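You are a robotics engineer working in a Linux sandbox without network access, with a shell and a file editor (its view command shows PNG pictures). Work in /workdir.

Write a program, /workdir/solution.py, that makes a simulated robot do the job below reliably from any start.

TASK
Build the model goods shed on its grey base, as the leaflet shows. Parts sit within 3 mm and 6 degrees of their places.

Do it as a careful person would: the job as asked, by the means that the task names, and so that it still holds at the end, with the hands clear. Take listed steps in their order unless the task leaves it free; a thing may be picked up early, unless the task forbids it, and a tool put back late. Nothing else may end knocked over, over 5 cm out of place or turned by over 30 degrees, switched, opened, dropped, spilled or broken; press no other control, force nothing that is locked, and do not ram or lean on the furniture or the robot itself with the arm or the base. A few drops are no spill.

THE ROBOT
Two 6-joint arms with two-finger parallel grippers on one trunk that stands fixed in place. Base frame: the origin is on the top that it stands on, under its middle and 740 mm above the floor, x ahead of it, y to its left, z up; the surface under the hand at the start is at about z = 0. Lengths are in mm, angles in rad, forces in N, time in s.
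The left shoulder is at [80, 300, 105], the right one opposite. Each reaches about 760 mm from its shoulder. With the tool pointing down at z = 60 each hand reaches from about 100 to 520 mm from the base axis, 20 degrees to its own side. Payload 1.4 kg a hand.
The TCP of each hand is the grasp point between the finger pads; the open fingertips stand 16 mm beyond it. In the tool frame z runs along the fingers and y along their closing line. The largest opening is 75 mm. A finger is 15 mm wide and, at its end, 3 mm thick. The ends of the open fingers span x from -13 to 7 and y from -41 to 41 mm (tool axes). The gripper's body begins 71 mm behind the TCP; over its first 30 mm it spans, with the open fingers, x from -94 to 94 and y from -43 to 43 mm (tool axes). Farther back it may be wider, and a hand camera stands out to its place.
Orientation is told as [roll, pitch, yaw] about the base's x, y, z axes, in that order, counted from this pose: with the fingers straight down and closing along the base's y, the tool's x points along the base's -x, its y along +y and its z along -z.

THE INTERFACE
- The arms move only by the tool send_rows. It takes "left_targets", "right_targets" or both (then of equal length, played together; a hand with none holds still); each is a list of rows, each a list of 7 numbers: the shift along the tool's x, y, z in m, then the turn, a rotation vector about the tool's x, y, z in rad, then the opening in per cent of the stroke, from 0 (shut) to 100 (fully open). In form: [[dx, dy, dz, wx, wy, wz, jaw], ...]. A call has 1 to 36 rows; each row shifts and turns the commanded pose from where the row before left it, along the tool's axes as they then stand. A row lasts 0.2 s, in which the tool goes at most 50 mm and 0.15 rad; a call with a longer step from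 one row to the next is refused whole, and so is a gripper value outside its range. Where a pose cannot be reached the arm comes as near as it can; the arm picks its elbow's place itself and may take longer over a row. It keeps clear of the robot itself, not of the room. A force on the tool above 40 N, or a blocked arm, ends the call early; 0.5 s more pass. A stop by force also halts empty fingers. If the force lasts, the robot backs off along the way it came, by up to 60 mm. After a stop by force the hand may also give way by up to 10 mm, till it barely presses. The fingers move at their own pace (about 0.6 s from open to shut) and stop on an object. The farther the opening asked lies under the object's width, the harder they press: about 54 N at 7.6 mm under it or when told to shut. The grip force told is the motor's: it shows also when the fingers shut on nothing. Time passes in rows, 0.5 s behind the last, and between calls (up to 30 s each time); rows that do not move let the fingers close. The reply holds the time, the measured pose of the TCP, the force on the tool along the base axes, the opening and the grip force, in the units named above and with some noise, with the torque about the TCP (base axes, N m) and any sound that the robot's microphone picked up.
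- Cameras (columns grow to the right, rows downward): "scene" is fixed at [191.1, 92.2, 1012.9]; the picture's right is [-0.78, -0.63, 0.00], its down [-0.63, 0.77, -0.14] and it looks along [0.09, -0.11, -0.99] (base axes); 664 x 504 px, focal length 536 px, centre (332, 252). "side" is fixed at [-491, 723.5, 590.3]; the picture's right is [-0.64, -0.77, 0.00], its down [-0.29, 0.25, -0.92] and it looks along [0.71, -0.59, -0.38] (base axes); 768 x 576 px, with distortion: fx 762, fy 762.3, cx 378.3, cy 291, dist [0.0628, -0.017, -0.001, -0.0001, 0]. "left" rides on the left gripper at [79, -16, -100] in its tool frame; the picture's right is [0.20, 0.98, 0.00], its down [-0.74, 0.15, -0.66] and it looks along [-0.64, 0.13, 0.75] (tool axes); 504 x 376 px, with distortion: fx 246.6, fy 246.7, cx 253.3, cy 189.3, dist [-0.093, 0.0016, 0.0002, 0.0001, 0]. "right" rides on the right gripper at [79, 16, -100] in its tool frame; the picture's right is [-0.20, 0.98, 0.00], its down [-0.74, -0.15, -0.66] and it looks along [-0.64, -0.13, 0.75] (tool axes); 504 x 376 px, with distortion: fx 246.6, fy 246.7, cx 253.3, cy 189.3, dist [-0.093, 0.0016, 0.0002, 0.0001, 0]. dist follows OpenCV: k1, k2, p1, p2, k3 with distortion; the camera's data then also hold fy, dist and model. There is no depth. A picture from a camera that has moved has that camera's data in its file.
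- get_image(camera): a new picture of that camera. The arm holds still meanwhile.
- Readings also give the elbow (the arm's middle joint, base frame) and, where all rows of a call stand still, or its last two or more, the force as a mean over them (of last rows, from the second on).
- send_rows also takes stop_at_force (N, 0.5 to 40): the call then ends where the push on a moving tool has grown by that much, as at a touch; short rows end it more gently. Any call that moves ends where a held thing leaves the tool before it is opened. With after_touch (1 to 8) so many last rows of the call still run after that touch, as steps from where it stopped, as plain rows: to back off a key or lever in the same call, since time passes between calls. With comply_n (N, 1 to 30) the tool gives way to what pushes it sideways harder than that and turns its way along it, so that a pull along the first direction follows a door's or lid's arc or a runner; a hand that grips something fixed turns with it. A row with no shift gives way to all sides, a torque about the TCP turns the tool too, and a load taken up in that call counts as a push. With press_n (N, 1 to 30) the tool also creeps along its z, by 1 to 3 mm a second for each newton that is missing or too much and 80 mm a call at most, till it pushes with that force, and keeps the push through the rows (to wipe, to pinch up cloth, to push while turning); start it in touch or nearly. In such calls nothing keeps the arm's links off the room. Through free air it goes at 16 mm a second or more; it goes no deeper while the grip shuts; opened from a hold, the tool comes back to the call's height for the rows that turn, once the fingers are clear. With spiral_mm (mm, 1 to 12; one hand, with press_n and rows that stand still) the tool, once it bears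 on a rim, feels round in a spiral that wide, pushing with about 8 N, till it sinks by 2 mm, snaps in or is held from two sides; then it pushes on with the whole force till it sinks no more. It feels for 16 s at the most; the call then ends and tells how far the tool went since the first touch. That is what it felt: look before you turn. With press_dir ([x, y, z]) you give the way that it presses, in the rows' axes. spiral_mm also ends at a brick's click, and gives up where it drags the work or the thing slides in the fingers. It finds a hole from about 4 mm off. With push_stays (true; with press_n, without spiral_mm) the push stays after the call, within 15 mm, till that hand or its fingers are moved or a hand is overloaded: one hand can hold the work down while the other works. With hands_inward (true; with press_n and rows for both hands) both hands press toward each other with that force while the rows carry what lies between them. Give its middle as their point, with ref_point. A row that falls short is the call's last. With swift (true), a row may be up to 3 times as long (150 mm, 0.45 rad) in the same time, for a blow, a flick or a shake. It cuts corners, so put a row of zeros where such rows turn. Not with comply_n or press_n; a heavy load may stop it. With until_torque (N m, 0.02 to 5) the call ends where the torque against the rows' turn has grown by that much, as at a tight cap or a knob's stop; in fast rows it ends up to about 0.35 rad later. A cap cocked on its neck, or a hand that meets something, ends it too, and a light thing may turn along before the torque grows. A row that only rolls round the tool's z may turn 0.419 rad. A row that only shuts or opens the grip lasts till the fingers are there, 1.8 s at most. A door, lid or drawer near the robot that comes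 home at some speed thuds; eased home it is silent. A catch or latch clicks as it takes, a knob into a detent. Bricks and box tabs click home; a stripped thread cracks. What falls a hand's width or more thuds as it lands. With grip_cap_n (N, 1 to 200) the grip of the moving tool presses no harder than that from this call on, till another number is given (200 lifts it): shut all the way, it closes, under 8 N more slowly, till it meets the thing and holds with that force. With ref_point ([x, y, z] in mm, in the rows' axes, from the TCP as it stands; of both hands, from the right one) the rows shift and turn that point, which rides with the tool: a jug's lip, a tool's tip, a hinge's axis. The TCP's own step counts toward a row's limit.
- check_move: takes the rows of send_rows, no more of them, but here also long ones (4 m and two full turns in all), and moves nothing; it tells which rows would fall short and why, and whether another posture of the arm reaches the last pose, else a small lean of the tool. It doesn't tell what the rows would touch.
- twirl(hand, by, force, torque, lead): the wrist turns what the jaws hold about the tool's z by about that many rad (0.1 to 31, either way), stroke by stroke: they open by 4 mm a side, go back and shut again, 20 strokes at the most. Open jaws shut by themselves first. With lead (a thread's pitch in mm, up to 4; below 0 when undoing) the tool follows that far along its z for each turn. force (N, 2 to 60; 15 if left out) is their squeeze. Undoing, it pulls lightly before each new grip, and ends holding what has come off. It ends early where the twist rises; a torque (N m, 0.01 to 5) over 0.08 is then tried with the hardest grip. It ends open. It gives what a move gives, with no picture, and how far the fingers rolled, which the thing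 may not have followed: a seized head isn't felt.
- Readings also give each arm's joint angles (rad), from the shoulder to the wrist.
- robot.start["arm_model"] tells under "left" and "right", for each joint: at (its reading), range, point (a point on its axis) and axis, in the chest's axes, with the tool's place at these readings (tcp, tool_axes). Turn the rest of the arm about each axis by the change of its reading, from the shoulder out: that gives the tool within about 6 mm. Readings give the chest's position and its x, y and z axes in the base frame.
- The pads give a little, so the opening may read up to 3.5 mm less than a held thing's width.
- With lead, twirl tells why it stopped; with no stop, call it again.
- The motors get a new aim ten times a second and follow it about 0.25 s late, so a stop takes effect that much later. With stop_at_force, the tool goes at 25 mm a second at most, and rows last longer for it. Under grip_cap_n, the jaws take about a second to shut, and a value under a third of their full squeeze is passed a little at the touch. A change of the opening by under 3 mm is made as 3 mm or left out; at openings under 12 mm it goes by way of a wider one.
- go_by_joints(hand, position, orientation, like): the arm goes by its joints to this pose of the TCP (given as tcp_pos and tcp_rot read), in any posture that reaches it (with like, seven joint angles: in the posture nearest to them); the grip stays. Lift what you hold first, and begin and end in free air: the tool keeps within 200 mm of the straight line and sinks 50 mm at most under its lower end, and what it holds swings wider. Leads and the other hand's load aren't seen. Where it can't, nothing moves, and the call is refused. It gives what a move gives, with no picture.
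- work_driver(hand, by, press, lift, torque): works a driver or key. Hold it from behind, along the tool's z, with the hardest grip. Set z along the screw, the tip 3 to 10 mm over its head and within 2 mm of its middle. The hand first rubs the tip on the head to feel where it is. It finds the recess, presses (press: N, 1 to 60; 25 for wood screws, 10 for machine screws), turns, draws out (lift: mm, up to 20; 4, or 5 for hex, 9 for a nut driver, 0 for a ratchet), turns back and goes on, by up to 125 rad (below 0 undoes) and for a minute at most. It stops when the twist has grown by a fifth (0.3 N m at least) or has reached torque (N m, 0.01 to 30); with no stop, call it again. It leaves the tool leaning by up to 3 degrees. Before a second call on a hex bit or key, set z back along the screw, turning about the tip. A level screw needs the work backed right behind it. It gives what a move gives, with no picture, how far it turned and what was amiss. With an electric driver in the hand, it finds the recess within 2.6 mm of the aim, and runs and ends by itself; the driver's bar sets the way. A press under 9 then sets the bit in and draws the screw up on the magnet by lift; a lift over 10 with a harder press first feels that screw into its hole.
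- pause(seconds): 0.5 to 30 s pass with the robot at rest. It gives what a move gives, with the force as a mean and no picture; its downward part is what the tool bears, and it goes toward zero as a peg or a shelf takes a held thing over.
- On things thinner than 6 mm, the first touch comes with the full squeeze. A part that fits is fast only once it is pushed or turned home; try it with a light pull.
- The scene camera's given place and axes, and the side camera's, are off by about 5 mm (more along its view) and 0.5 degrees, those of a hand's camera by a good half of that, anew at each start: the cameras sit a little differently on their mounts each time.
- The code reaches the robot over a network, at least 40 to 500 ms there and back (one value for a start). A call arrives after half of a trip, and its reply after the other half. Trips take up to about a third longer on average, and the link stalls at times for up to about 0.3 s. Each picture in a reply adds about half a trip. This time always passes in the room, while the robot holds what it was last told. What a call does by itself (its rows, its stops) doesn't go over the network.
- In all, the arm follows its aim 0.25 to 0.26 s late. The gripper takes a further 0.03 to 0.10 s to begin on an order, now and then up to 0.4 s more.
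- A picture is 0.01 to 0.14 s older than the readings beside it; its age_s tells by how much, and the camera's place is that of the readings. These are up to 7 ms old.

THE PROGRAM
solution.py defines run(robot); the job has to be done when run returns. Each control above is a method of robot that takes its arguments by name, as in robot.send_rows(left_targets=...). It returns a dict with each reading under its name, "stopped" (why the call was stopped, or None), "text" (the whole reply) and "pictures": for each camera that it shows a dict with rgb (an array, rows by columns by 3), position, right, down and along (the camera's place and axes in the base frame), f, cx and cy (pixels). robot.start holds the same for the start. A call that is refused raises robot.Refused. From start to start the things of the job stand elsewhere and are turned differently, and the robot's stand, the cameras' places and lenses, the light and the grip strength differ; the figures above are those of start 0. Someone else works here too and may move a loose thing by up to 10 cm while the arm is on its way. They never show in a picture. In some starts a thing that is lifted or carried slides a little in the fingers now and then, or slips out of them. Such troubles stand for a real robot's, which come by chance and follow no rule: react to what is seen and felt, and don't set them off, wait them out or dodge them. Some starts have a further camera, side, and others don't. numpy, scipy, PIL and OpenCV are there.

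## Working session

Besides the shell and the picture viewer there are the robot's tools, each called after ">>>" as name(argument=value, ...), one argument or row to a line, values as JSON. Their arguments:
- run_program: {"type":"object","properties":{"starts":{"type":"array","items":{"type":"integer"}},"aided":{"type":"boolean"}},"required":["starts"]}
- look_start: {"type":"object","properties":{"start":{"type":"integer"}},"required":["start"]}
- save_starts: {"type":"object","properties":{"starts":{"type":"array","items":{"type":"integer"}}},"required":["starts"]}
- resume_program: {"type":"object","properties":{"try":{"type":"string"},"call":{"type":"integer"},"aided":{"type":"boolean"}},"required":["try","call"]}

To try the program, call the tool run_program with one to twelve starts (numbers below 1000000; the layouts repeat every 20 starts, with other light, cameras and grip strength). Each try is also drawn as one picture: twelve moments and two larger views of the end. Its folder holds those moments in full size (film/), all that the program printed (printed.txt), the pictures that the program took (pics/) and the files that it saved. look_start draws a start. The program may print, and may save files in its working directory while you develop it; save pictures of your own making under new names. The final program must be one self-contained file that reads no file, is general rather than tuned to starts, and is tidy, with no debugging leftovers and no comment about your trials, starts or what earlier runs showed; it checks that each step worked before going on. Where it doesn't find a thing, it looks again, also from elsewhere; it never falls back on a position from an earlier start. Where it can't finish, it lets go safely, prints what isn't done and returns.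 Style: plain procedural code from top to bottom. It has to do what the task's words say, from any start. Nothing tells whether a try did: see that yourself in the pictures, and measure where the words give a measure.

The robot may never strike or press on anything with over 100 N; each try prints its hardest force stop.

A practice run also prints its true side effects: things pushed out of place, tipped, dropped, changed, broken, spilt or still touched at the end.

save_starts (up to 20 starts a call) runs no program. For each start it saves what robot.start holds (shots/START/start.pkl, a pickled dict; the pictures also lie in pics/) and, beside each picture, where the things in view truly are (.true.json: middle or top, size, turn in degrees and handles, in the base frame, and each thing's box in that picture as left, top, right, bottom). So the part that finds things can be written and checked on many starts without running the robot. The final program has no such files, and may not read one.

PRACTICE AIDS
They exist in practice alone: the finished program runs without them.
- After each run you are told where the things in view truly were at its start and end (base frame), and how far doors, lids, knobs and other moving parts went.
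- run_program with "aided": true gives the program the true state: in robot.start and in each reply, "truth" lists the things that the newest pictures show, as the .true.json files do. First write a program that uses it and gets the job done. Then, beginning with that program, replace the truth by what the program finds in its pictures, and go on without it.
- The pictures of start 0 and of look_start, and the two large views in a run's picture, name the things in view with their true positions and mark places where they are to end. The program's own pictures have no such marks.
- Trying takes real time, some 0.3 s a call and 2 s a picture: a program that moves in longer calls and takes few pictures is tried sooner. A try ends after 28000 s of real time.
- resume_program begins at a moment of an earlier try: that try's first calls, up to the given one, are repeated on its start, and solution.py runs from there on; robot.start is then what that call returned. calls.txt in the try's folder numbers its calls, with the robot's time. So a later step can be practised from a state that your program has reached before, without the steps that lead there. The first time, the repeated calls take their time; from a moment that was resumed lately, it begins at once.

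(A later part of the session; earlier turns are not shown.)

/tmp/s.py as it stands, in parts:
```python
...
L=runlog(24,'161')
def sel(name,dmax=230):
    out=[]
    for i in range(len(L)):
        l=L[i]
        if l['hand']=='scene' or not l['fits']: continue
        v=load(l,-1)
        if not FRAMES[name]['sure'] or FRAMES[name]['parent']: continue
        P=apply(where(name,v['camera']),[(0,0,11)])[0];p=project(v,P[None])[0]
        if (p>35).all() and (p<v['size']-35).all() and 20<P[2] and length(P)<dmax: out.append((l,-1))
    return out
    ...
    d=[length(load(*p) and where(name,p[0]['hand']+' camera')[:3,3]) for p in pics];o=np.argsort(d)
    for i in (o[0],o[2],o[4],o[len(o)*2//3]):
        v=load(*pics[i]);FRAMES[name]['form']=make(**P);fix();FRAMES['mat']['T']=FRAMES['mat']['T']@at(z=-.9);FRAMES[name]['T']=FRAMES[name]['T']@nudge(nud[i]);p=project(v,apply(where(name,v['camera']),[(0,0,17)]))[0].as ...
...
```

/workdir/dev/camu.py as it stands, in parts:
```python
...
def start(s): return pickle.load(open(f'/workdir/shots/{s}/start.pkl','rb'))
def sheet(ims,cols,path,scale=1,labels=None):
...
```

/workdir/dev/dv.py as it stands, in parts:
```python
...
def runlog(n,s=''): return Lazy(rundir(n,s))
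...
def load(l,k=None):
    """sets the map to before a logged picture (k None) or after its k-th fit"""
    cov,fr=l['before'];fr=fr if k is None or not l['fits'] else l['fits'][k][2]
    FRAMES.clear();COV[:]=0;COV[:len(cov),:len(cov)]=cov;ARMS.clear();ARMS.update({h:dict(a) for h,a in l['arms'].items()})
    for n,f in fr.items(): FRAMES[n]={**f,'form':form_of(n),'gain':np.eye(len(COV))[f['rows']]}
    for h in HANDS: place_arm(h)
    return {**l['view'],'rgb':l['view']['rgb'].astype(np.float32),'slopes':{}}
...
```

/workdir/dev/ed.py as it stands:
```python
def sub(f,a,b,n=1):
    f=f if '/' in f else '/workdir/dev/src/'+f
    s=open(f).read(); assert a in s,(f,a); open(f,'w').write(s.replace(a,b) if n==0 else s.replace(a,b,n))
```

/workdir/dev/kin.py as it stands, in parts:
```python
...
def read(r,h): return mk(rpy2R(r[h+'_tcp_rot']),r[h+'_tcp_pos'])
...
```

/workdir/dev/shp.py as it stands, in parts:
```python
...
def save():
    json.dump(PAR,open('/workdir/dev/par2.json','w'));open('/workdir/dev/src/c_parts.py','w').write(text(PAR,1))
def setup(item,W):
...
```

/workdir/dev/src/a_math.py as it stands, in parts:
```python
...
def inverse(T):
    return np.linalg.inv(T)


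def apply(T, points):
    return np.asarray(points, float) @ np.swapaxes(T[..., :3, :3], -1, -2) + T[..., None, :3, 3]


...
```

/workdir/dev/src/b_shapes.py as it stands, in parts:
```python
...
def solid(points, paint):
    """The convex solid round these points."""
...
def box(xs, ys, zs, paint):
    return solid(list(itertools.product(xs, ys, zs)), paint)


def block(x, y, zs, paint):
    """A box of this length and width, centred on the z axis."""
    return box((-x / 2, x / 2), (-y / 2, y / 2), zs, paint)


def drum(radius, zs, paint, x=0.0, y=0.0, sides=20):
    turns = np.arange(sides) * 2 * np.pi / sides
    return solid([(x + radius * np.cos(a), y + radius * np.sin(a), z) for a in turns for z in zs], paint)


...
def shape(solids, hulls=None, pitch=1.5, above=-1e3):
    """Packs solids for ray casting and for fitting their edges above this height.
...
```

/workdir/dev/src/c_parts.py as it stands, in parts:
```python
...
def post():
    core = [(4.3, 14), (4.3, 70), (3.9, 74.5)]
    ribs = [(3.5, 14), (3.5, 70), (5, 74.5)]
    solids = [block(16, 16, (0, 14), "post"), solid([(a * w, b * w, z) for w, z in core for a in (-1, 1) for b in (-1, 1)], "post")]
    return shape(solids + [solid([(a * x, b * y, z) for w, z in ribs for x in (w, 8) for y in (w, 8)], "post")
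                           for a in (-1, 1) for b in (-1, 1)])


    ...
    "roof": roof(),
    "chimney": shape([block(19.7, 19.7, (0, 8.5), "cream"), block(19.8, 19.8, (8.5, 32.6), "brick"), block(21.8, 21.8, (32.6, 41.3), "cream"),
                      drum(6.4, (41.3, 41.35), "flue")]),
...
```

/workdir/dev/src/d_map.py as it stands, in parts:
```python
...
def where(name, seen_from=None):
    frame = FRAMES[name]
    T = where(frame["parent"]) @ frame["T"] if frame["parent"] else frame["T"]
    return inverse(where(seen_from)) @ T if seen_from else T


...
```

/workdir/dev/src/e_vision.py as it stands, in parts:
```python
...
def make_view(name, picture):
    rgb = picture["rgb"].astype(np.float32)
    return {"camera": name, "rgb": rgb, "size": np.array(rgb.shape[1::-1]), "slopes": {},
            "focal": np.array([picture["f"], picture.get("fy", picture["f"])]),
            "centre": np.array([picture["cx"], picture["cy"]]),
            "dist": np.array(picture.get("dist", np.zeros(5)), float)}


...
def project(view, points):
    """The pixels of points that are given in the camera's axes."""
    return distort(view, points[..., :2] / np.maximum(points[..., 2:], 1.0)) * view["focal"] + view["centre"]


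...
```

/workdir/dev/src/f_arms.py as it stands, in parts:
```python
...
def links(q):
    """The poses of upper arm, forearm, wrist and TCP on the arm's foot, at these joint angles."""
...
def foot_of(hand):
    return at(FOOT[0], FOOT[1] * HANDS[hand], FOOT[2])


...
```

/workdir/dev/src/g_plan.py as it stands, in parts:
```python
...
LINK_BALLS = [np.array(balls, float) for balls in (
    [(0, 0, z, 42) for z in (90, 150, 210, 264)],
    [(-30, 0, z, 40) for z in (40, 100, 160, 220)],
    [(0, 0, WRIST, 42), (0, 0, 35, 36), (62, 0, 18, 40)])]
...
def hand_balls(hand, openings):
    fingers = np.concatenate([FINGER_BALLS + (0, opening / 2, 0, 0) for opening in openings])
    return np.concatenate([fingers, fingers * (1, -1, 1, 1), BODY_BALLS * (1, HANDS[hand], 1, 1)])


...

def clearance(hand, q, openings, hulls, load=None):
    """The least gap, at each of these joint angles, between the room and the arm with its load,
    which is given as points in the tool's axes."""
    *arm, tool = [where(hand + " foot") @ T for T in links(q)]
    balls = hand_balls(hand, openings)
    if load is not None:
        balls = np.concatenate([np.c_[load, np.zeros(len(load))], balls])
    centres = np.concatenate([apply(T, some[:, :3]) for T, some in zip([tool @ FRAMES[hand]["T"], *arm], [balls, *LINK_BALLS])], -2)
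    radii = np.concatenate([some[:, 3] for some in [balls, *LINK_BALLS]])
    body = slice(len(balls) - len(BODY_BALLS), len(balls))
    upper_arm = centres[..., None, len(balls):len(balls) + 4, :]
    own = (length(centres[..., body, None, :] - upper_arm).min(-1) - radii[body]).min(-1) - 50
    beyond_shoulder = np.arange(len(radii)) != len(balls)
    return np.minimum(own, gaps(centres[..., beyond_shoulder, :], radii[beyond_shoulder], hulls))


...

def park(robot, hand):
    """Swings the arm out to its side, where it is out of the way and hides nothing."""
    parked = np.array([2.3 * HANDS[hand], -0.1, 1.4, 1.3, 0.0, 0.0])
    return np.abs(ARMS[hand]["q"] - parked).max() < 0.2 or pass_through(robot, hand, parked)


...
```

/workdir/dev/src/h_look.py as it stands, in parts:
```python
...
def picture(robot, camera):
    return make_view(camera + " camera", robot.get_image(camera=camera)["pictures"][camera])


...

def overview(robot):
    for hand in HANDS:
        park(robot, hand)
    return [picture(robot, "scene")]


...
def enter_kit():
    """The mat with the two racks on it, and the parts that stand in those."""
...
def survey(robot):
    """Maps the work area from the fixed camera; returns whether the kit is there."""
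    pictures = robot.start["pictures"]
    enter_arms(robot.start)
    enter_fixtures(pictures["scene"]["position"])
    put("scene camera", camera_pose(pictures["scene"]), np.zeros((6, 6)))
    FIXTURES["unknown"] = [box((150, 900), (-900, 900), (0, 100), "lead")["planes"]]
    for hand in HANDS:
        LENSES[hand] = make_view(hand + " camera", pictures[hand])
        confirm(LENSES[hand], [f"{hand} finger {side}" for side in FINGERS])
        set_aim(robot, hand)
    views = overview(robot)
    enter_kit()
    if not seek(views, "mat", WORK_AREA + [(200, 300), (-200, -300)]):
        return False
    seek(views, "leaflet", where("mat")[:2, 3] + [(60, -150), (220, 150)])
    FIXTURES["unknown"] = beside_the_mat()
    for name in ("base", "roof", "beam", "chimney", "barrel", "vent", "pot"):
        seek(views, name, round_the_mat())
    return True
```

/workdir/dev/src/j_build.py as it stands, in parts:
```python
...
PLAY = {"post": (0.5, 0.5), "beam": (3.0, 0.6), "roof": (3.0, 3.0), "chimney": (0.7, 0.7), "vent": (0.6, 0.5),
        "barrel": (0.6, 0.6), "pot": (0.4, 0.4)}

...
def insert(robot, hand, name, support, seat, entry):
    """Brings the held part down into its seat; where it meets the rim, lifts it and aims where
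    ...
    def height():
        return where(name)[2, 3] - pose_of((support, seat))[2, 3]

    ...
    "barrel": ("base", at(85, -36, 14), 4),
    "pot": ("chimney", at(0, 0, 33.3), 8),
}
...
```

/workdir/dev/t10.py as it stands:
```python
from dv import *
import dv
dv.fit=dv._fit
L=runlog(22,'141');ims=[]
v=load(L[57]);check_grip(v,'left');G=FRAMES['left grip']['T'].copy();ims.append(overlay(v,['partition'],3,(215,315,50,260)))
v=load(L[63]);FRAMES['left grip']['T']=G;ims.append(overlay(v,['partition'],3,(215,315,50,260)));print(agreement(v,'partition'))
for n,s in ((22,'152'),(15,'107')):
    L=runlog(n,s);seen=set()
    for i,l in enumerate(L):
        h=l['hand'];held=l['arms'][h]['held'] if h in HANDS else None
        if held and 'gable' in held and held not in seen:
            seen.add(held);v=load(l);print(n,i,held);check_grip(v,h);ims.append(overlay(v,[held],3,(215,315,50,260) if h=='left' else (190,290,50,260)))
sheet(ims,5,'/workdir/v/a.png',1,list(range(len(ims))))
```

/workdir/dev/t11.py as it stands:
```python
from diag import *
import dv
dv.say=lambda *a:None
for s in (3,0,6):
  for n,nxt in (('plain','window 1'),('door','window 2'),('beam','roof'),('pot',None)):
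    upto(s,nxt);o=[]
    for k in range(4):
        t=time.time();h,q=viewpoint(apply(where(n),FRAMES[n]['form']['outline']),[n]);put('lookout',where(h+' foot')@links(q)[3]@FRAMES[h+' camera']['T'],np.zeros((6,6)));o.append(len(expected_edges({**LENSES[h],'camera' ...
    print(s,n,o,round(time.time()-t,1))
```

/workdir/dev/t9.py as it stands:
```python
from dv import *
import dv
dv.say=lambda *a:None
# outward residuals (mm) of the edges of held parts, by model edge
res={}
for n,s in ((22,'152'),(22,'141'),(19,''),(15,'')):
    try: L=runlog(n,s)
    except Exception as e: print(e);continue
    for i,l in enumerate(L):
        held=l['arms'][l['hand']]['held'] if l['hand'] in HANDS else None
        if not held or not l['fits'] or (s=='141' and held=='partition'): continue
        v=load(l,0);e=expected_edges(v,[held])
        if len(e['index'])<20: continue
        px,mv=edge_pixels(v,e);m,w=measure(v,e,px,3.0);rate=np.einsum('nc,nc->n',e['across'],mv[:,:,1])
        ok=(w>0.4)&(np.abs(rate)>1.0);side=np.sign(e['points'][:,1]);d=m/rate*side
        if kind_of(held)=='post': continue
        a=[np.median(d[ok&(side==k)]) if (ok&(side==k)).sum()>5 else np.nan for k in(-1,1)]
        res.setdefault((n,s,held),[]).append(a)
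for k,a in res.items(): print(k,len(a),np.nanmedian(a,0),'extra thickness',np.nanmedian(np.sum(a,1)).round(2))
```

View /workdir/v/a.png

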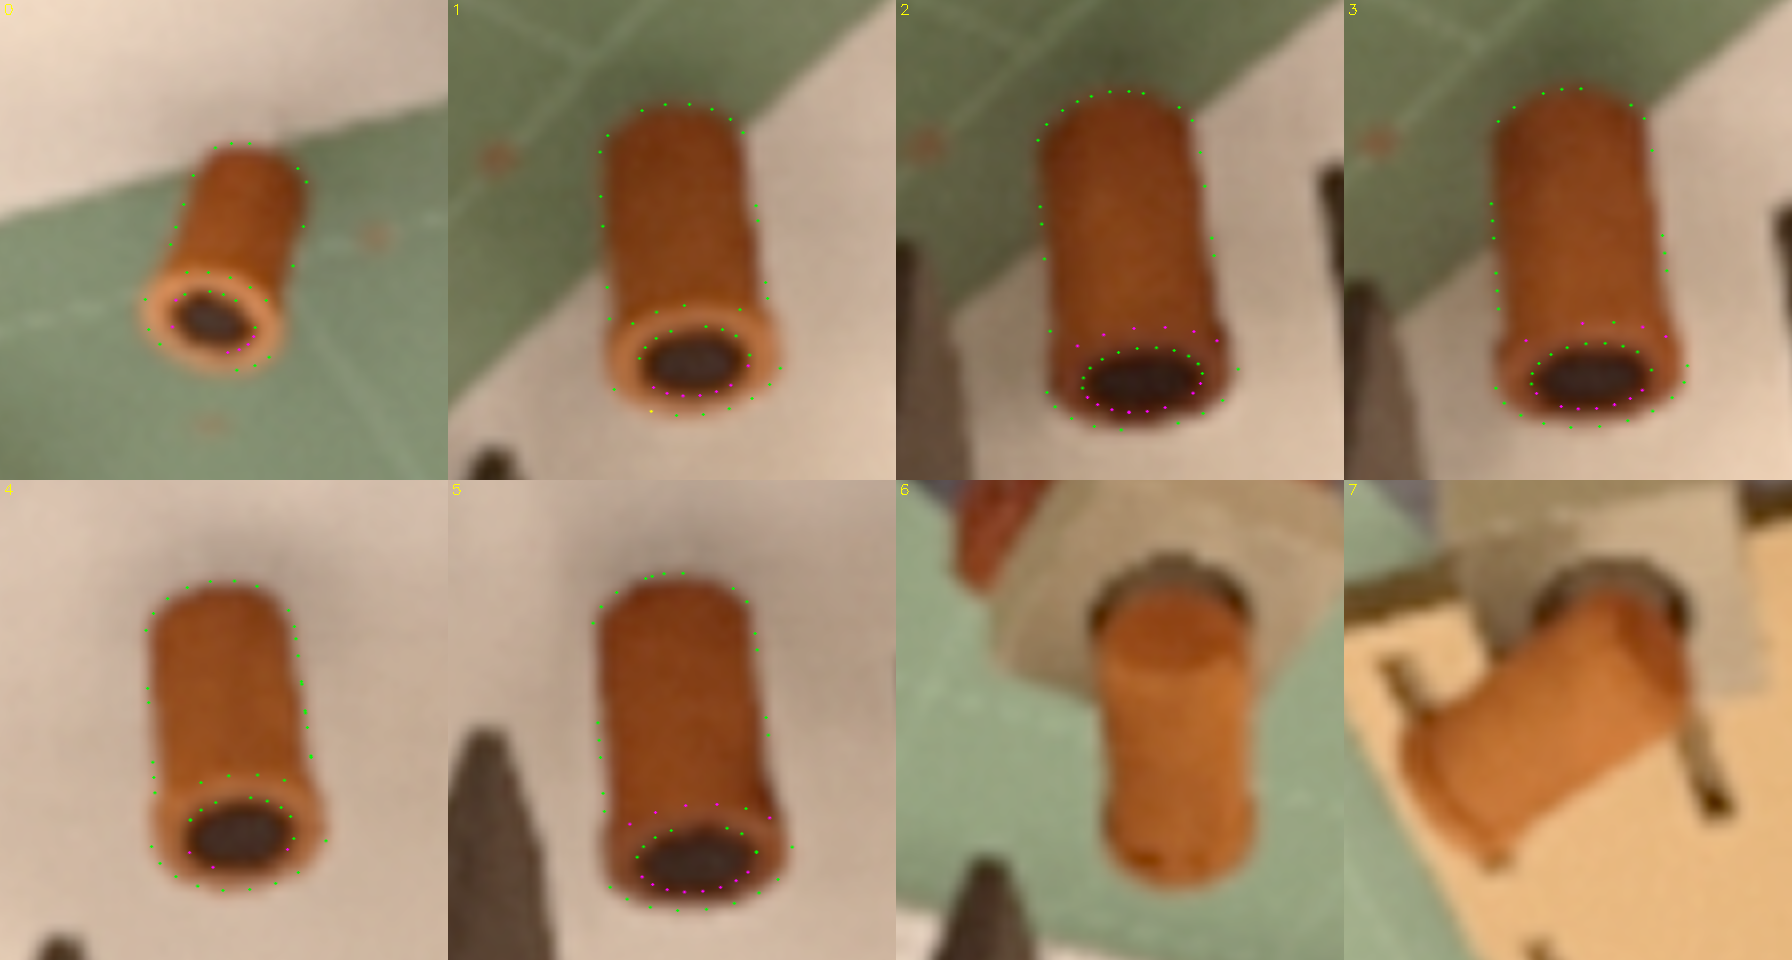

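```bash
cd /workdir/dev; sed -i 's/for i in (o\[0\],o\[2\],o\[4\],o\[len(o)\*2\/\/3\]):/for i in o[np.linspace(0,len(o)*.7,4).astype(int)]:/; s/dmax=230/dmax=300/; s/if not FRAMES\[name\]\[.sure.\] or FRAMES\[name\]\[.parent.\]: continue/if name not in FRAMES or not FRAMES[name]["sure"] or FRAMES[name]["parent"]: continue/' /tmp/s.py; OMP_NUM_THREADS=1 python /tmp/s.py | grep -v '^[0123] '; grep -A32 "STEP barrel" ../runs/024_start161/say.txt | grep -v -e route -e pass_th | cut -c1-190
```

```text
barrel 36
4 32 0.227 r=10.70(0.02) c=1.03(0.17) H=29.85(0.11)
chimney 23
4 19 0.159 w=20.05(0.10) c=1.08(0.17) z1=8.95(0.13) w2=19.80(0.06) z2=32.76(0.11) w3=21.79(0.06) H=41.70(0.08) rf=6.37(0.04)
vent 62
4 46 0.219 x=21.99(0.08) y=14.23(0.07) c=1.29(0.14) H=24.40(0.11) px=18.29(0.09) p0=10.28(0.13) p1=21.06(0.13) lx=12.79(0.04) ly=8.42(0.03) rx=5.50(0.15) rz=31.01(0.11)
[819] STEP barrel right 0.59 tilt 0 [ 0.  0. 27.] base [ 85. -36.  14.]
[819] plan_move barrel -> True 1.7s
[823]   fit 163 {'post rack': (63, 1.0), 'post 3': (53, 0.77), 'post 5': (24, 0.79), 'door': (10, 0.5), 'window 2': (61, 0.79), 'base': (88, 0.88), 'roof': (124, 0.85), 'chimney': (5, 0.8), 
[823]   approach 30 [ 0.95 -1.53 -0.38 -0.18  0.17  0.18] [0.15 0.28 0.49 0.15 0.16 0.94]
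[823]   approach 0 [ 1.08 -1.51 29.66 -0.18  0.17  0.18] [0.15 0.28 0.49 0.15 0.16 0.94]
[824]   fit 164 {'post rack': (64, 0.94), 'post 3': (40, 0.65), 'post 5': (30, 0.73), 'door': (4, 1.0), 'window 2': (82, 0.65), 'base': (89, 0.8), 'roof': (69, 0.88), 'barrel': (63, 0.92)} 0
[824]   approach 0 [ 1.07 -0.61  2.38 -0.36  0.13  0.28] [0.14 0.26 0.46 0.14 0.16 0.92]
[826]   fit 165 {'post rack': (57, 0.95), 'post 3': (49, 0.69), 'post 5': (31, 0.71), 'door': (3, 0.67), 'window 2': (85, 0.69), 'base': (88, 0.83), 'roof': (68, 0.87), 'barrel': (70, 0.87)}
[826]   approach 0 [ 1.8  -1.53  0.22  0.07  0.38  0.29] [0.14 0.26 0.46 0.14 0.16 0.9 ]
[829]   opening 20.5 21.4
[829]   grip [2.17 0.01 0.39 0.   0.39 0.01] [0.54 0.15 0.59 0.3  0.27 0.4 ]
[831] take right barrel -> True 12.2s
[836]   fit 166 {'barrel': (9, 1.0)} 0.0s
[836]   fit 166 {'barrel': (9, 1.0)} 0.0s
[836]   fit 166 {} 0.0s
[836]   fit 166 {} 0.0s
[836]   fit 166 {} 0.0s
[836]   grip shares [ 0.   -0.05 -0.05 -0.05 -0.05] [ 0.  0.  0. -0.  0.  0.]
[836]   fit 166 {'post rack': (109, 0.91), 'wall rack': (83, 0.92), 'roof': (226, 0.84), 'chimney': (87, 0.8)} 0.4s
[836]   seen True [-0.03  0.41 33.26  0.04 -0.11  0.26] [0.3  0.49 0.44] grip [2.14 0.01 0.44 0.   0.38 0.01]
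[839]   fit 167 {} 0.0s
[839]   fit 167 {} 0.0s
[839]   fit 167 {} 0.0s
[839]   fit 167 {} 0.0s
[839]   fit 167 {} 0.0s
[839]   grip shares [ 0.   -0.05 -0.05 -0.05 -0.05] [ 0.  0.  0. -0. -0.  0.]
[839]   fit 167 {'post rack': (61, 0.9), 'roof': (211, 0.95), 'chimney': (12, 0.67)} 0.3s
[839]   seen True [-0.76  1.77  9.98  0.17 -0.07  0.21] [0.32 0.49 0.45] grip [2.15 0.01 0.43 0.   0.38 0.01]
[843]   lowered, by readings [ 0.02 -0.59 -1.52 -0.14  0.04 -0.14] [0. 0.]
```

View /workdir/v/a.png

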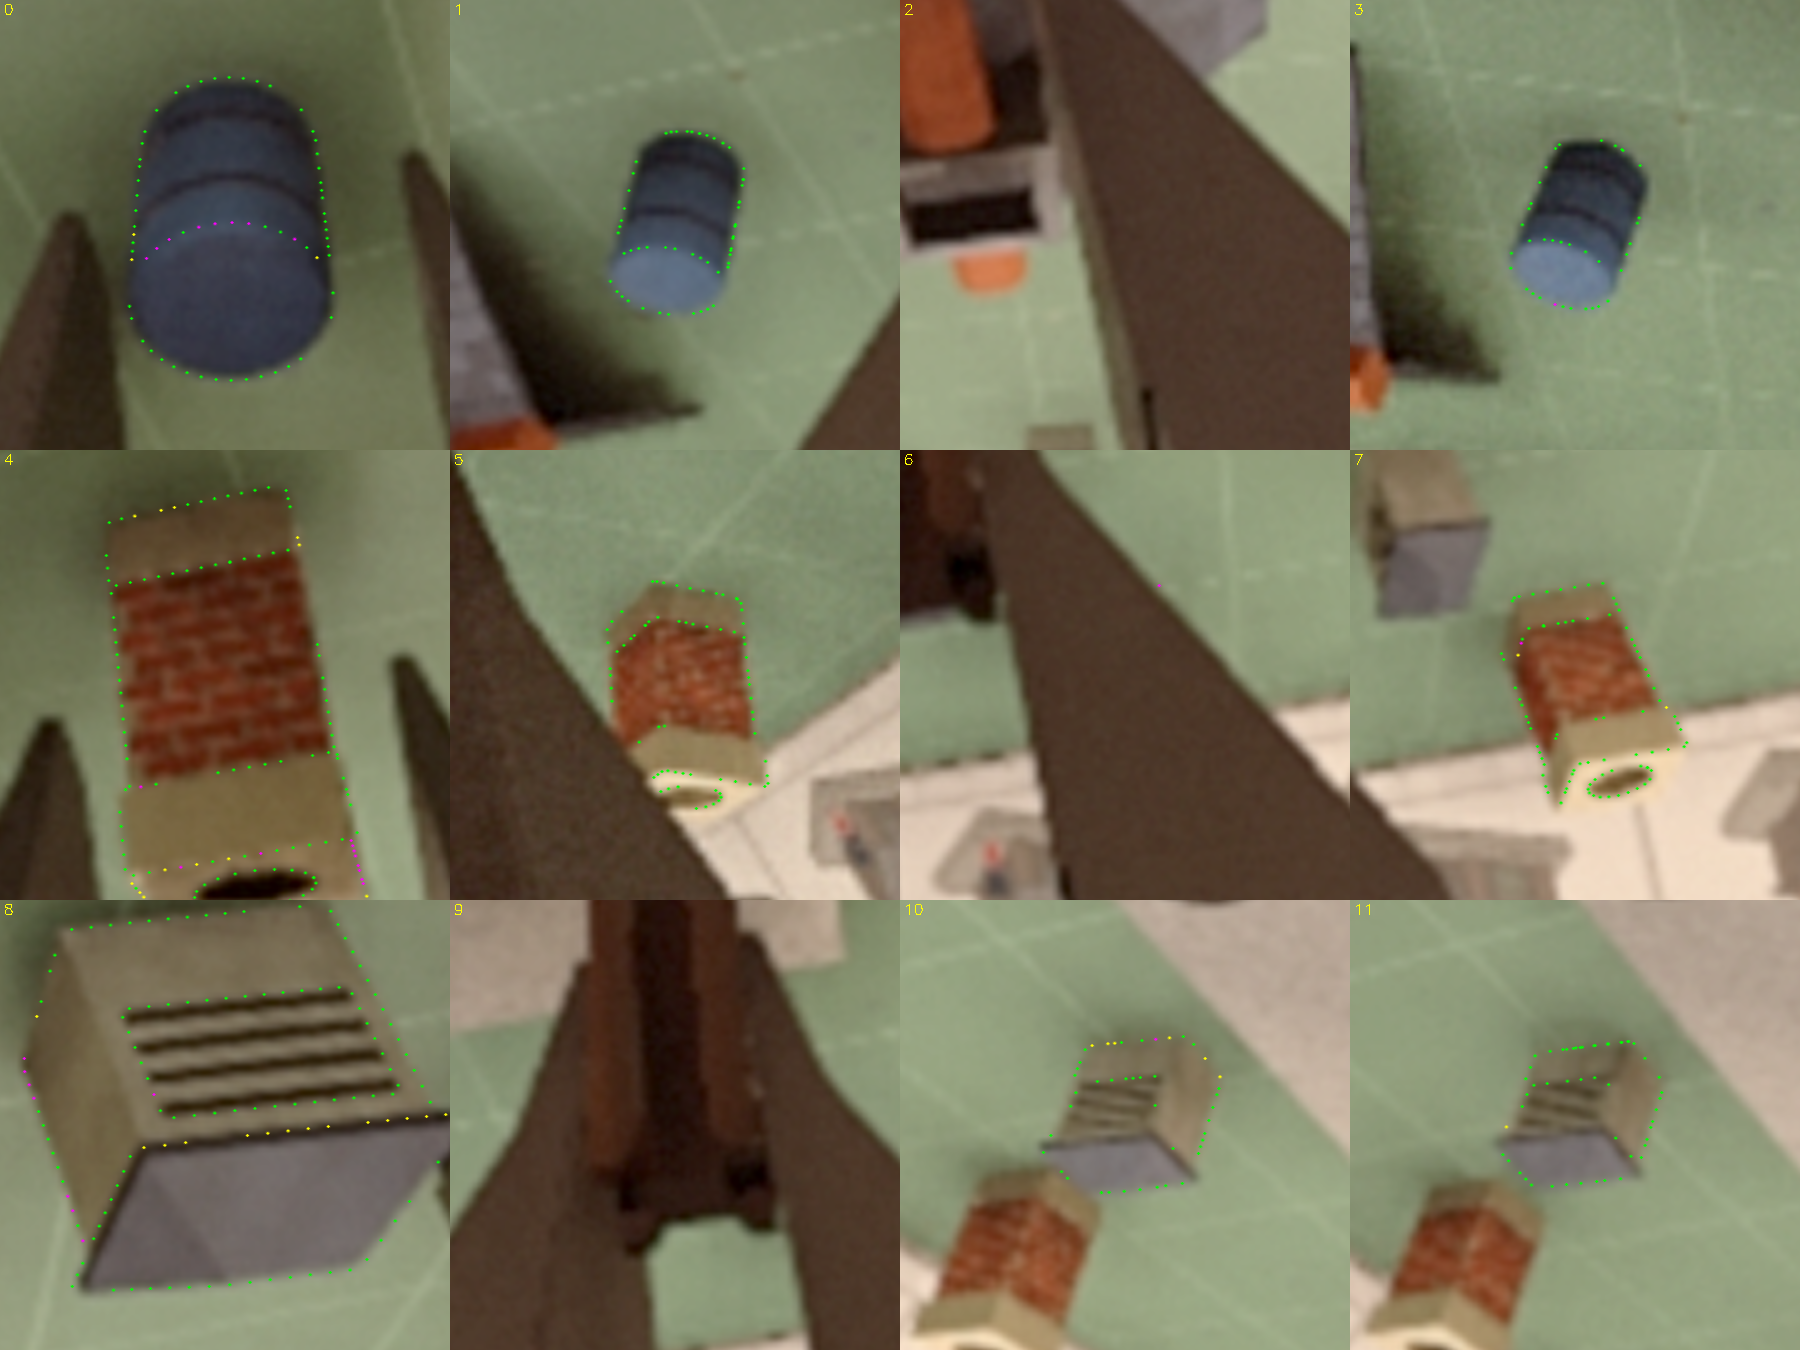

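```bash
cd /workdir/dev; python - <<'E'
from ed import sub
sub('b_shapes.py','''def drum(radius, zs, paint, x=0.0, y=0.0, sides=20):
    turns = np.arange(sides) * 2 * np.pi / sides
    return solid([(x + radius * np.cos(a), y + radius * np.sin(a), z) for a in turns for z in zs], paint)
''','''def stack(levels, paint):
    """The solid round level oblongs on the z axis, each given by its length, width and height."""
    return solid([(a * x / 2, b * y / 2, z) for x, y, z in levels for a in (-1, 1) for b in (-1, 1)], paint)


def drum(radius, zs, paint, chamfer=0.0, sides=20):
    rings = {(radius - chamfer, zs[0]), (radius, zs[0] + chamfer), (radius, zs[1])}
    return solid([(r * np.cos(a), r * np.sin(a), z) for a in np.arange(sides) * 2 * np.pi / sides for r, z in rings], paint)
''')
sub('b_shapes.py','''    return box((-x / 2, x / 2), (-y / 2, y / 2), zs, paint)''','''    return stack([(x, y, z) for z in zs], paint)''')
s=open('src/b_shapes.py').read()
a=s.index('def block(');b=s.index('def stack(');c=s.index('def drum(')
open('src/b_shapes.py','w').write(s[:a]+s[b:c]+s[a:b]+s[c:])
sub('c_parts.py','''    core = [(4.3, 14), (4.3, 70), (3.9, 74.5)]
''','')
sub('c_parts.py','''solid([(a * w, b * w, z) for w, z in core for a in (-1, 1) for b in (-1, 1)], "post")]''','''stack([(8.6, 8.6, 14), (8.6, 8.6, 70), (7.8, 7.8, 74.5)], "post")]''')
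s=open('src/c_parts.py').read()
a=s.index('    "chimney": shape(')
open('src/c_parts.py','w').write(s[:a]+'''    "chimney": shape([stack([(17.9, 17.9, 0), (19.8, 19.8, 1), (19.8, 19.8, 8.9)], "cream"), block(19.8, 19.8, (8.9, 32.8), "brick"),
                      block(21.8, 21.8, (32.8, 41.7), "cream"), drum(6.4, (41.7, 41.75), "flue")]),
    "vent": shape([stack([(19.6, 11.9, 0), (22, 14.3, 1.2), (22, 14.3, 24.5)], "zinc"), block(18.3, 14.4, (10.3, 21.1), "pane"),
                   stack([(25.4, 16.9, 24.5), (11, 0, 31)], "lid")]),
    "barrel": shape([drum(10.7, (0, 29.8), "blue", 1.0)]),
    "pot": shape([drum(6.05, (0, 20), "clay", 1.5), drum(6.7, (20, 22), "clay"), drum(4.2, (22, 22.05), "soot")]),
}
''')
sub('j_build.py','("chimney", at(0, 0, 33.3), 8)','("chimney", at(0, 0, 36), 5.7)')
sub('j_build.py','"pot": (0.4, 0.4)','"pot": (0.9, 0.9)')
E
grep -v "fit " ../runs/024_start172/say.txt | cut -c1-120 | head -50
cat > /tmp/s.py <<'E'
import sys; sys.path.insert(0,'/workdir/dev')
from dv import *
L=runlog(24,'172');print([(i,L[i]['hand']) for i in range(len(L))])
l=L[0];v=load(l);im=v['rgb'].astype(np.uint8)
st=pickle.load(open('/workdir/shots/12/start.pkl','rb'))
sheet([im,st['pictures']['scene']['rgb']],2,'/workdir/v/a.png',1.4,[0,1])
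E
OMP_NUM_THREADS=1 python /tmp/s.py
```

```text
[1] route left -> True 0.0s
[4] pass_through left -> True 2.6s
[4] route right -> True 0.0s
[6] pass_through right -> True 2.5s
[7] seek mat -> True 0.4s
[8] seek leaflet -> True 0.2s
[10] seek base -> False 2.3s
[13] seek roof -> True 3.1s
[16] seek beam -> True 3.5s
[18] seek chimney -> True 1.6s
[19] seek barrel -> True 1.1s
[21] seek vent -> True 1.8s
[22] seek pot -> True 1.1s
[23] viewpoint -> right 0.7s
[23] route right -> True 0.0s
[30] pass_through right -> True 7.5s
[32] spot post rack -> 0.9461279461279462 0.6s
[32] inspect post rack -> True 10.2s
[32] locate post rack -> True 10.2s
[34] viewpoint -> right 1.5s
[34] route right -> True 0.0s
[36] pass_through right -> True 2.6s
[38] spot wall rack -> 0.87627365356623 0.6s
[38] inspect wall rack -> True 5.3s
[38] locate wall rack -> True 5.3s
[38] route right -> True 0.0s
[41] pass_through right -> True 3.0s
[43] seek base -> False 2.1s
[46] seek base -> True 2.1s
[46] viewpoint -> left 0.0s
[46] route left -> True 0.0s
[52] pass_through left -> True 6.3s
[53] spot base -> 0.11834319526627218 0.4s
[55] spot base -> 0.09580838323353294 0.4s
[55] viewpoint -> None 0.0s
[55] inspect base -> False 9.5s
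[55] viewpoint -> right 0.0s
[55] route left -> True 0.0s
[61] pass_through left -> True 5.8s
[61] route right -> True 0.0s
[62] pass_through right -> True 1.6s
[63] viewpoint -> left 0.0s
[63] route right -> True 0.0s
[65] pass_through right -> True 1.7s
[65] route left -> True 0.0s
[69] pass_through left -> True 4.5s
[70] viewpoint -> left 0.0s
[70] route left -> True 0.0s
[72] pass_through left -> True 1.4s
[72] viewpoint -> right 0.0s
[(0, 'scene'), (1, 'right'), (2, 'right'), (3, 'scene'), (4, 'left'), (5, 'right'), (6, 'left'), (7, 'left'), (8, 'right'), (9, 'right')]
```

View /workdir/v/a.png

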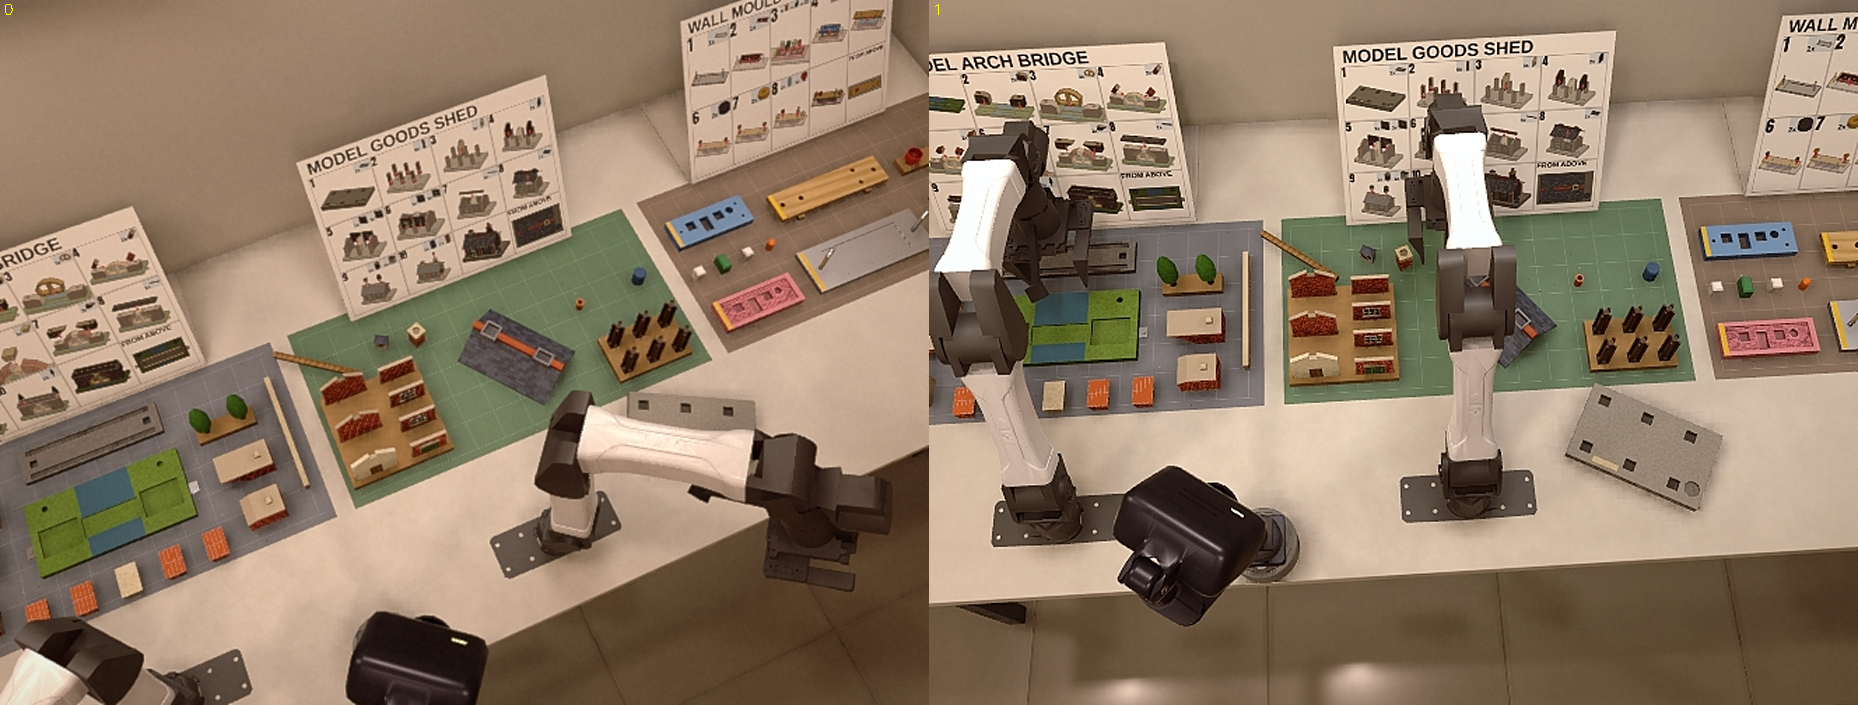

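```bash
cd /workdir/runs; cat 01[5-9]*/say.txt 02*/say.txt 2>/dev/null | grep " spot " | sed 's/.*spot //; s/ [0-9.]*s$//' | python -c "
import sys,collections
d=collections.defaultdict(list)
for l in sys.stdin:
    n,v=l.split(' -> ');d[n.rstrip(' 0123456789')].append(round(float(v),2))
for k,v in d.items(): print(k,sorted(v))
"; cat ../dev/plan.py; ls ../shots | wc -l; grep -n "def \|^import\|^from" ../dev/t9.py ../dev/t10.py ../dev/t11.py | head -20
```

```text
post [0.87, 0.9, 0.9, 0.94, 0.96, 0.96, 0.97, 0.97, 0.97, 0.97, 0.97, 0.98, 0.98, 0.98, 0.98, 0.98, 0.99, 0.99, 1.0, 1.0, 1.0, 1.0, 1.0, 1.0, 1.0, 1.0, 1.0, 1.0, 1.0, 1.0, 1.0, 1.0, 1.0, 1.0, 1.0, 1.0, 1.0, 1.0, 1.0, 1.0, 1.0, 1.0, 1.0, 1.0, 1.0, 1.0]
partition [0.17, 0.24, 0.37, 0.41, 0.41, 0.74, 0.77, 0.83, 0.83, 0.87]
gable [0.33, 0.44, 0.7, 0.7, 0.73, 0.74, 0.76, 0.82, 0.87, 0.9, 0.9, 0.93, 0.94, 0.97]
post rack [0.92, 0.93, 0.95, 0.95, 0.96, 0.96, 0.97, 0.97, 0.98, 0.98]
wall rack [0.78, 0.84, 0.86, 0.88, 0.88, 0.91, 0.91, 0.91, 0.95, 0.95]
base [0.1, 0.12, 0.19, 0.24, 0.27, 0.31, 0.89, 0.98, 0.99, 0.99, 0.99, 1.0, 1.0, 1.0, 1.0, 1.0]
roof [0.91, 0.91, 0.92, 0.93, 0.93, 0.94, 0.95, 0.96, 0.96, 0.98]
beam [0.54, 0.54, 0.67, 0.81, 0.87, 0.93, 0.96, 0.97, 0.99, 0.99, 0.99]
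chimney [0.8, 0.86, 0.88, 0.92, 0.93, 0.93, 0.93, 0.94, 0.97, 0.99]
barrel [0.0, 0.73, 0.75, 0.75, 0.78, 0.79, 0.8, 0.83, 0.86, 0.9, 0.91, 0.93]
vent [0.76, 0.78, 0.85, 0.87, 0.89, 0.89, 0.92, 0.94, 0.98, 1.0]
pot [0.0, 0.03, 0.05, 0.05, 0.11, 0.29, 0.37, 0.79, 0.86, 0.88, 0.88, 0.9, 0.93, 0.97, 0.98, 0.98, 0.98]
plain [0.0, 0.0, 0.0, 0.0, 0.0, 0.0, 0.0, 0.0, 0.0, 0.0, 0.06, 0.07, 0.09, 0.12, 0.12, 0.13, 0.17, 0.19, 0.28, 0.29, 0.29, 0.3, 0.36, 0.56, 0.57, 0.6, 0.63, 0.7, 0.79, 0.85, 0.86, 0.88, 0.91, 1.0]
window [0.72, 0.77, 0.79, 0.88]
door [0.16, 0.17, 0.21, 0.24, 0.24, 0.25, 0.72, 0.82, 0.83, 0.83, 0.87, 0.88, 0.88, 0.93, 0.97, 0.97, 0.97]
from dv import *
import dv
SC={**pickle.load(open('sca.pkl','rb')),**pickle.load(open('scb.pkl','rb'))}
def world(s):
    FRAMES.clear();COV[:]=0;FIXTURES.clear();enter_arms(start(s));enter_fixtures(start(s)['pictures']['scene']['position']);enter_kit()
    LENSES.update({h:make_view(h+' camera',start(s)['pictures'][h]) for h in HANDS});W=SC[s][0];FRAMES['mat']['T']=W['mat'];middle=W['mat'][:2,3]
    FIXTURES["unknown"]=beside_the_mat()
    for n in ('leaflet','base','roof','beam','chimney','barrel','vent','pot'): put(n,W[n],np.zeros((6,6)),None,FORMS[n])
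if __name__=='__main__':
  W=[0]
  def s2(*a):
    if a[0]=='STEP': W[0]=a[3]
  dv.say=s2
  for s in map(int,sys.argv[1:]) if sys.argv[1:] else range(20):
    world(s);out=[];t=time.time()
    for name,goal in STEPS.items():
        o=''
        for k in range(4):
            m=plan_move(name,goal)
            if not m: o+='*';break
            h,g,wd,pl=m;o+=f"{h[0]}{round(np.arcsin(-(where(name)@g)[2,0])/DEG/10):d}:{min(9,int(W[0]*10))}"
            put(name,pl[1],np.zeros((6,6)),pl[0])
            if pl[0]==goal[0]: break
            o+='>'
        put(name,goal[1],np.zeros((6,6)),goal[0]);out.append(o)
    print('%2d'%s,' '.join(out),round(time.time()-t),flush=True)
  print('  ',' '.join(f'{s[:4]:4}' for s in STEPS))
60
../dev/t9.py:1:from dv import *
../dev/t9.py:2:import dv
../dev/t10.py:1:from dv import *
../dev/t10.py:2:import dv
../dev/t11.py:1:from diag import *
../dev/t11.py:2:import dv
```

```bash
cd /workdir/dev; cat t9.py; python - <<'E'
from ed import sub
# arm balls shared by clearance and the mask
sub('g_plan.py','''def clearance(hand, q, openings, hulls, load=None):
    """The least gap, at each of these joint angles, between the room and the arm with its load,
    which is given as points in the tool's axes."""
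    *arm, tool = [where(hand + " foot") @ T for T in links(q)]
    balls = hand_balls(hand, openings)
    if load is not None:
        balls = np.concatenate([np.c_[load, np.zeros(len(load))], balls])
    centres = np.concatenate([apply(T, some[:, :3]) for T, some in zip([tool @ FRAMES[hand]["T"], *arm], [balls, *LINK_BALLS])], -2)
    radii = np.concatenate([some[:, 3] for some in [balls, *LINK_BALLS]])
''','''def arm_balls(hand, q, balls):
    """The centres, at each of these joint angles, and the radii of these balls on the tool and of those on the links."""
    *arm, tool = [where(hand + " foot") @ T for T in links(q)]
    centres = [apply(T, some[:, :3]) for T, some in zip([tool @ FRAMES[hand]["T"], *arm], [balls, *LINK_BALLS])]
    return np.concatenate(centres, -2), np.concatenate([balls, *LINK_BALLS])[:, 3]


def clearance(hand, q, openings, hulls, load=None):
    """The least gap, at each of these joint angles, between the room and the arm with its load,
    which is given as points in the tool's axes."""
    balls = hand_balls(hand, openings)
    if load is not None:
        balls = np.concatenate([np.c_[load, np.zeros(len(load))], balls])
    centres, radii = arm_balls(hand, q, balls)
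''')
sub('g_plan.py','''def park(robot, hand):
    """Swings the arm out to its side, where it is out of the way and hides nothing."""
    parked = np.array([2.3 * HANDS[hand], -0.1, 1.4, 1.3, 0.0, 0.0])
''','''def park(robot, hand, heading=2.3):
    """Raises the arm and swings it out by this angle to its side, where it is out of the way."""
    parked = np.array([heading * HANDS[hand], -0.1, 1.4, 1.3, 0.0, 0.0])
''')
sub('h_look.py','''def overview(robot):
    for hand in HANDS:
        park(robot, hand)
    return [picture(robot, "scene")]
''','''def fixed_view(robot, heading):
    for hand in HANDS:
        park(robot, hand, heading)
    return picture(robot, "scene")


def overview(robot, ahead=None):
    """The fixed camera's picture with the arms parked. What they hide is filled in from a picture with the arms ahead."""
    ahead, view = ahead or fixed_view(robot, 0.0), fixed_view(robot, 2.3)
    hidden = np.zeros(view["rgb"].shape[:2], np.uint8)
    for hand, arm in ARMS.items():
        centres, radii = arm_balls(hand, arm["q"], hand_balls(hand, [STROKE]))
        seen = apply(inverse(where(view["camera"])), centres)
        for pixel, radius in zip(project(view, seen), (radii + 25) * view["focal"][0] / seen[:, 2]):
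            cv2.circle(hidden, pixel.astype(int).tolist(), int(radius), 1, -1)
    return [{**view, "rgb": np.where(hidden[..., None], ahead["rgb"], view["rgb"])}]
''')
sub('h_look.py','''    views = overview(robot)
    enter_kit()''','''    views = overview(robot, make_view("scene camera", pictures["scene"]))
    enter_kit()''')
E
cat > /tmp/s.py <<'E'
import sys; sys.path.insert(0,'/workdir/dev')
from dv import *
import dv
print(foot_of('left')@links(np.array([0,-0.1,1.4,1.3,0,0]))[3])
L=runlog(24,'172');v=load(L[0]);st=start(12)
dv.fixed_view=lambda r,h:v
a={**v,'rgb':v['rgb']*0.4}
o=overview(None,a)[0]
v=load(runlog(24,'161')[0]);o2=overview(None,{**v,'rgb':v['rgb']*0.4})[0]
sheet([o['rgb'].astype(np.uint8),o2['rgb'].astype(np.uint8)],2,'/workdir/v/a.png',1,[0,1])
E
OMP_NUM_THREADS=1 python /tmp/s.py
```

```text
from dv import *
import dv
dv.say=lambda *a:None
# outward residuals (mm) of the edges of held parts, by model edge
res={}
for n,s in ((22,'152'),(22,'141'),(19,''),(15,'')):
    try: L=runlog(n,s)
    except Exception as e: print(e);continue
    for i,l in enumerate(L):
        held=l['arms'][l['hand']]['held'] if l['hand'] in HANDS else None
        if not held or not l['fits'] or (s=='141' and held=='partition'): continue
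        v=load(l,0);e=expected_edges(v,[held])
        if len(e['index'])<20: continue
        px,mv=edge_pixels(v,e);m,w=measure(v,e,px,3.0);rate=np.einsum('nc,nc->n',e['across'],mv[:,:,1])
        ok=(w>0.4)&(np.abs(rate)>1.0);side=np.sign(e['points'][:,1]);d=m/rate*side
        if kind_of(held)=='post': continue
        a=[np.median(d[ok&(side==k)]) if (ok&(side==k)).sum()>5 else np.nan for k in(-1,1)]
        res.setdefault((n,s,held),[]).append(a)
for k,a in res.items(): print(k,len(a),np.nanmedian(a,0),'extra thickness',np.nanmedian(np.sum(a,1)).round(2))
[[ -0.86   0.     0.52 359.83]
 [  0.     1.     0.   300.  ]
 [ -0.52   0.    -0.86 262.45]
 [  0.     0.     0.     1.  ]]
```

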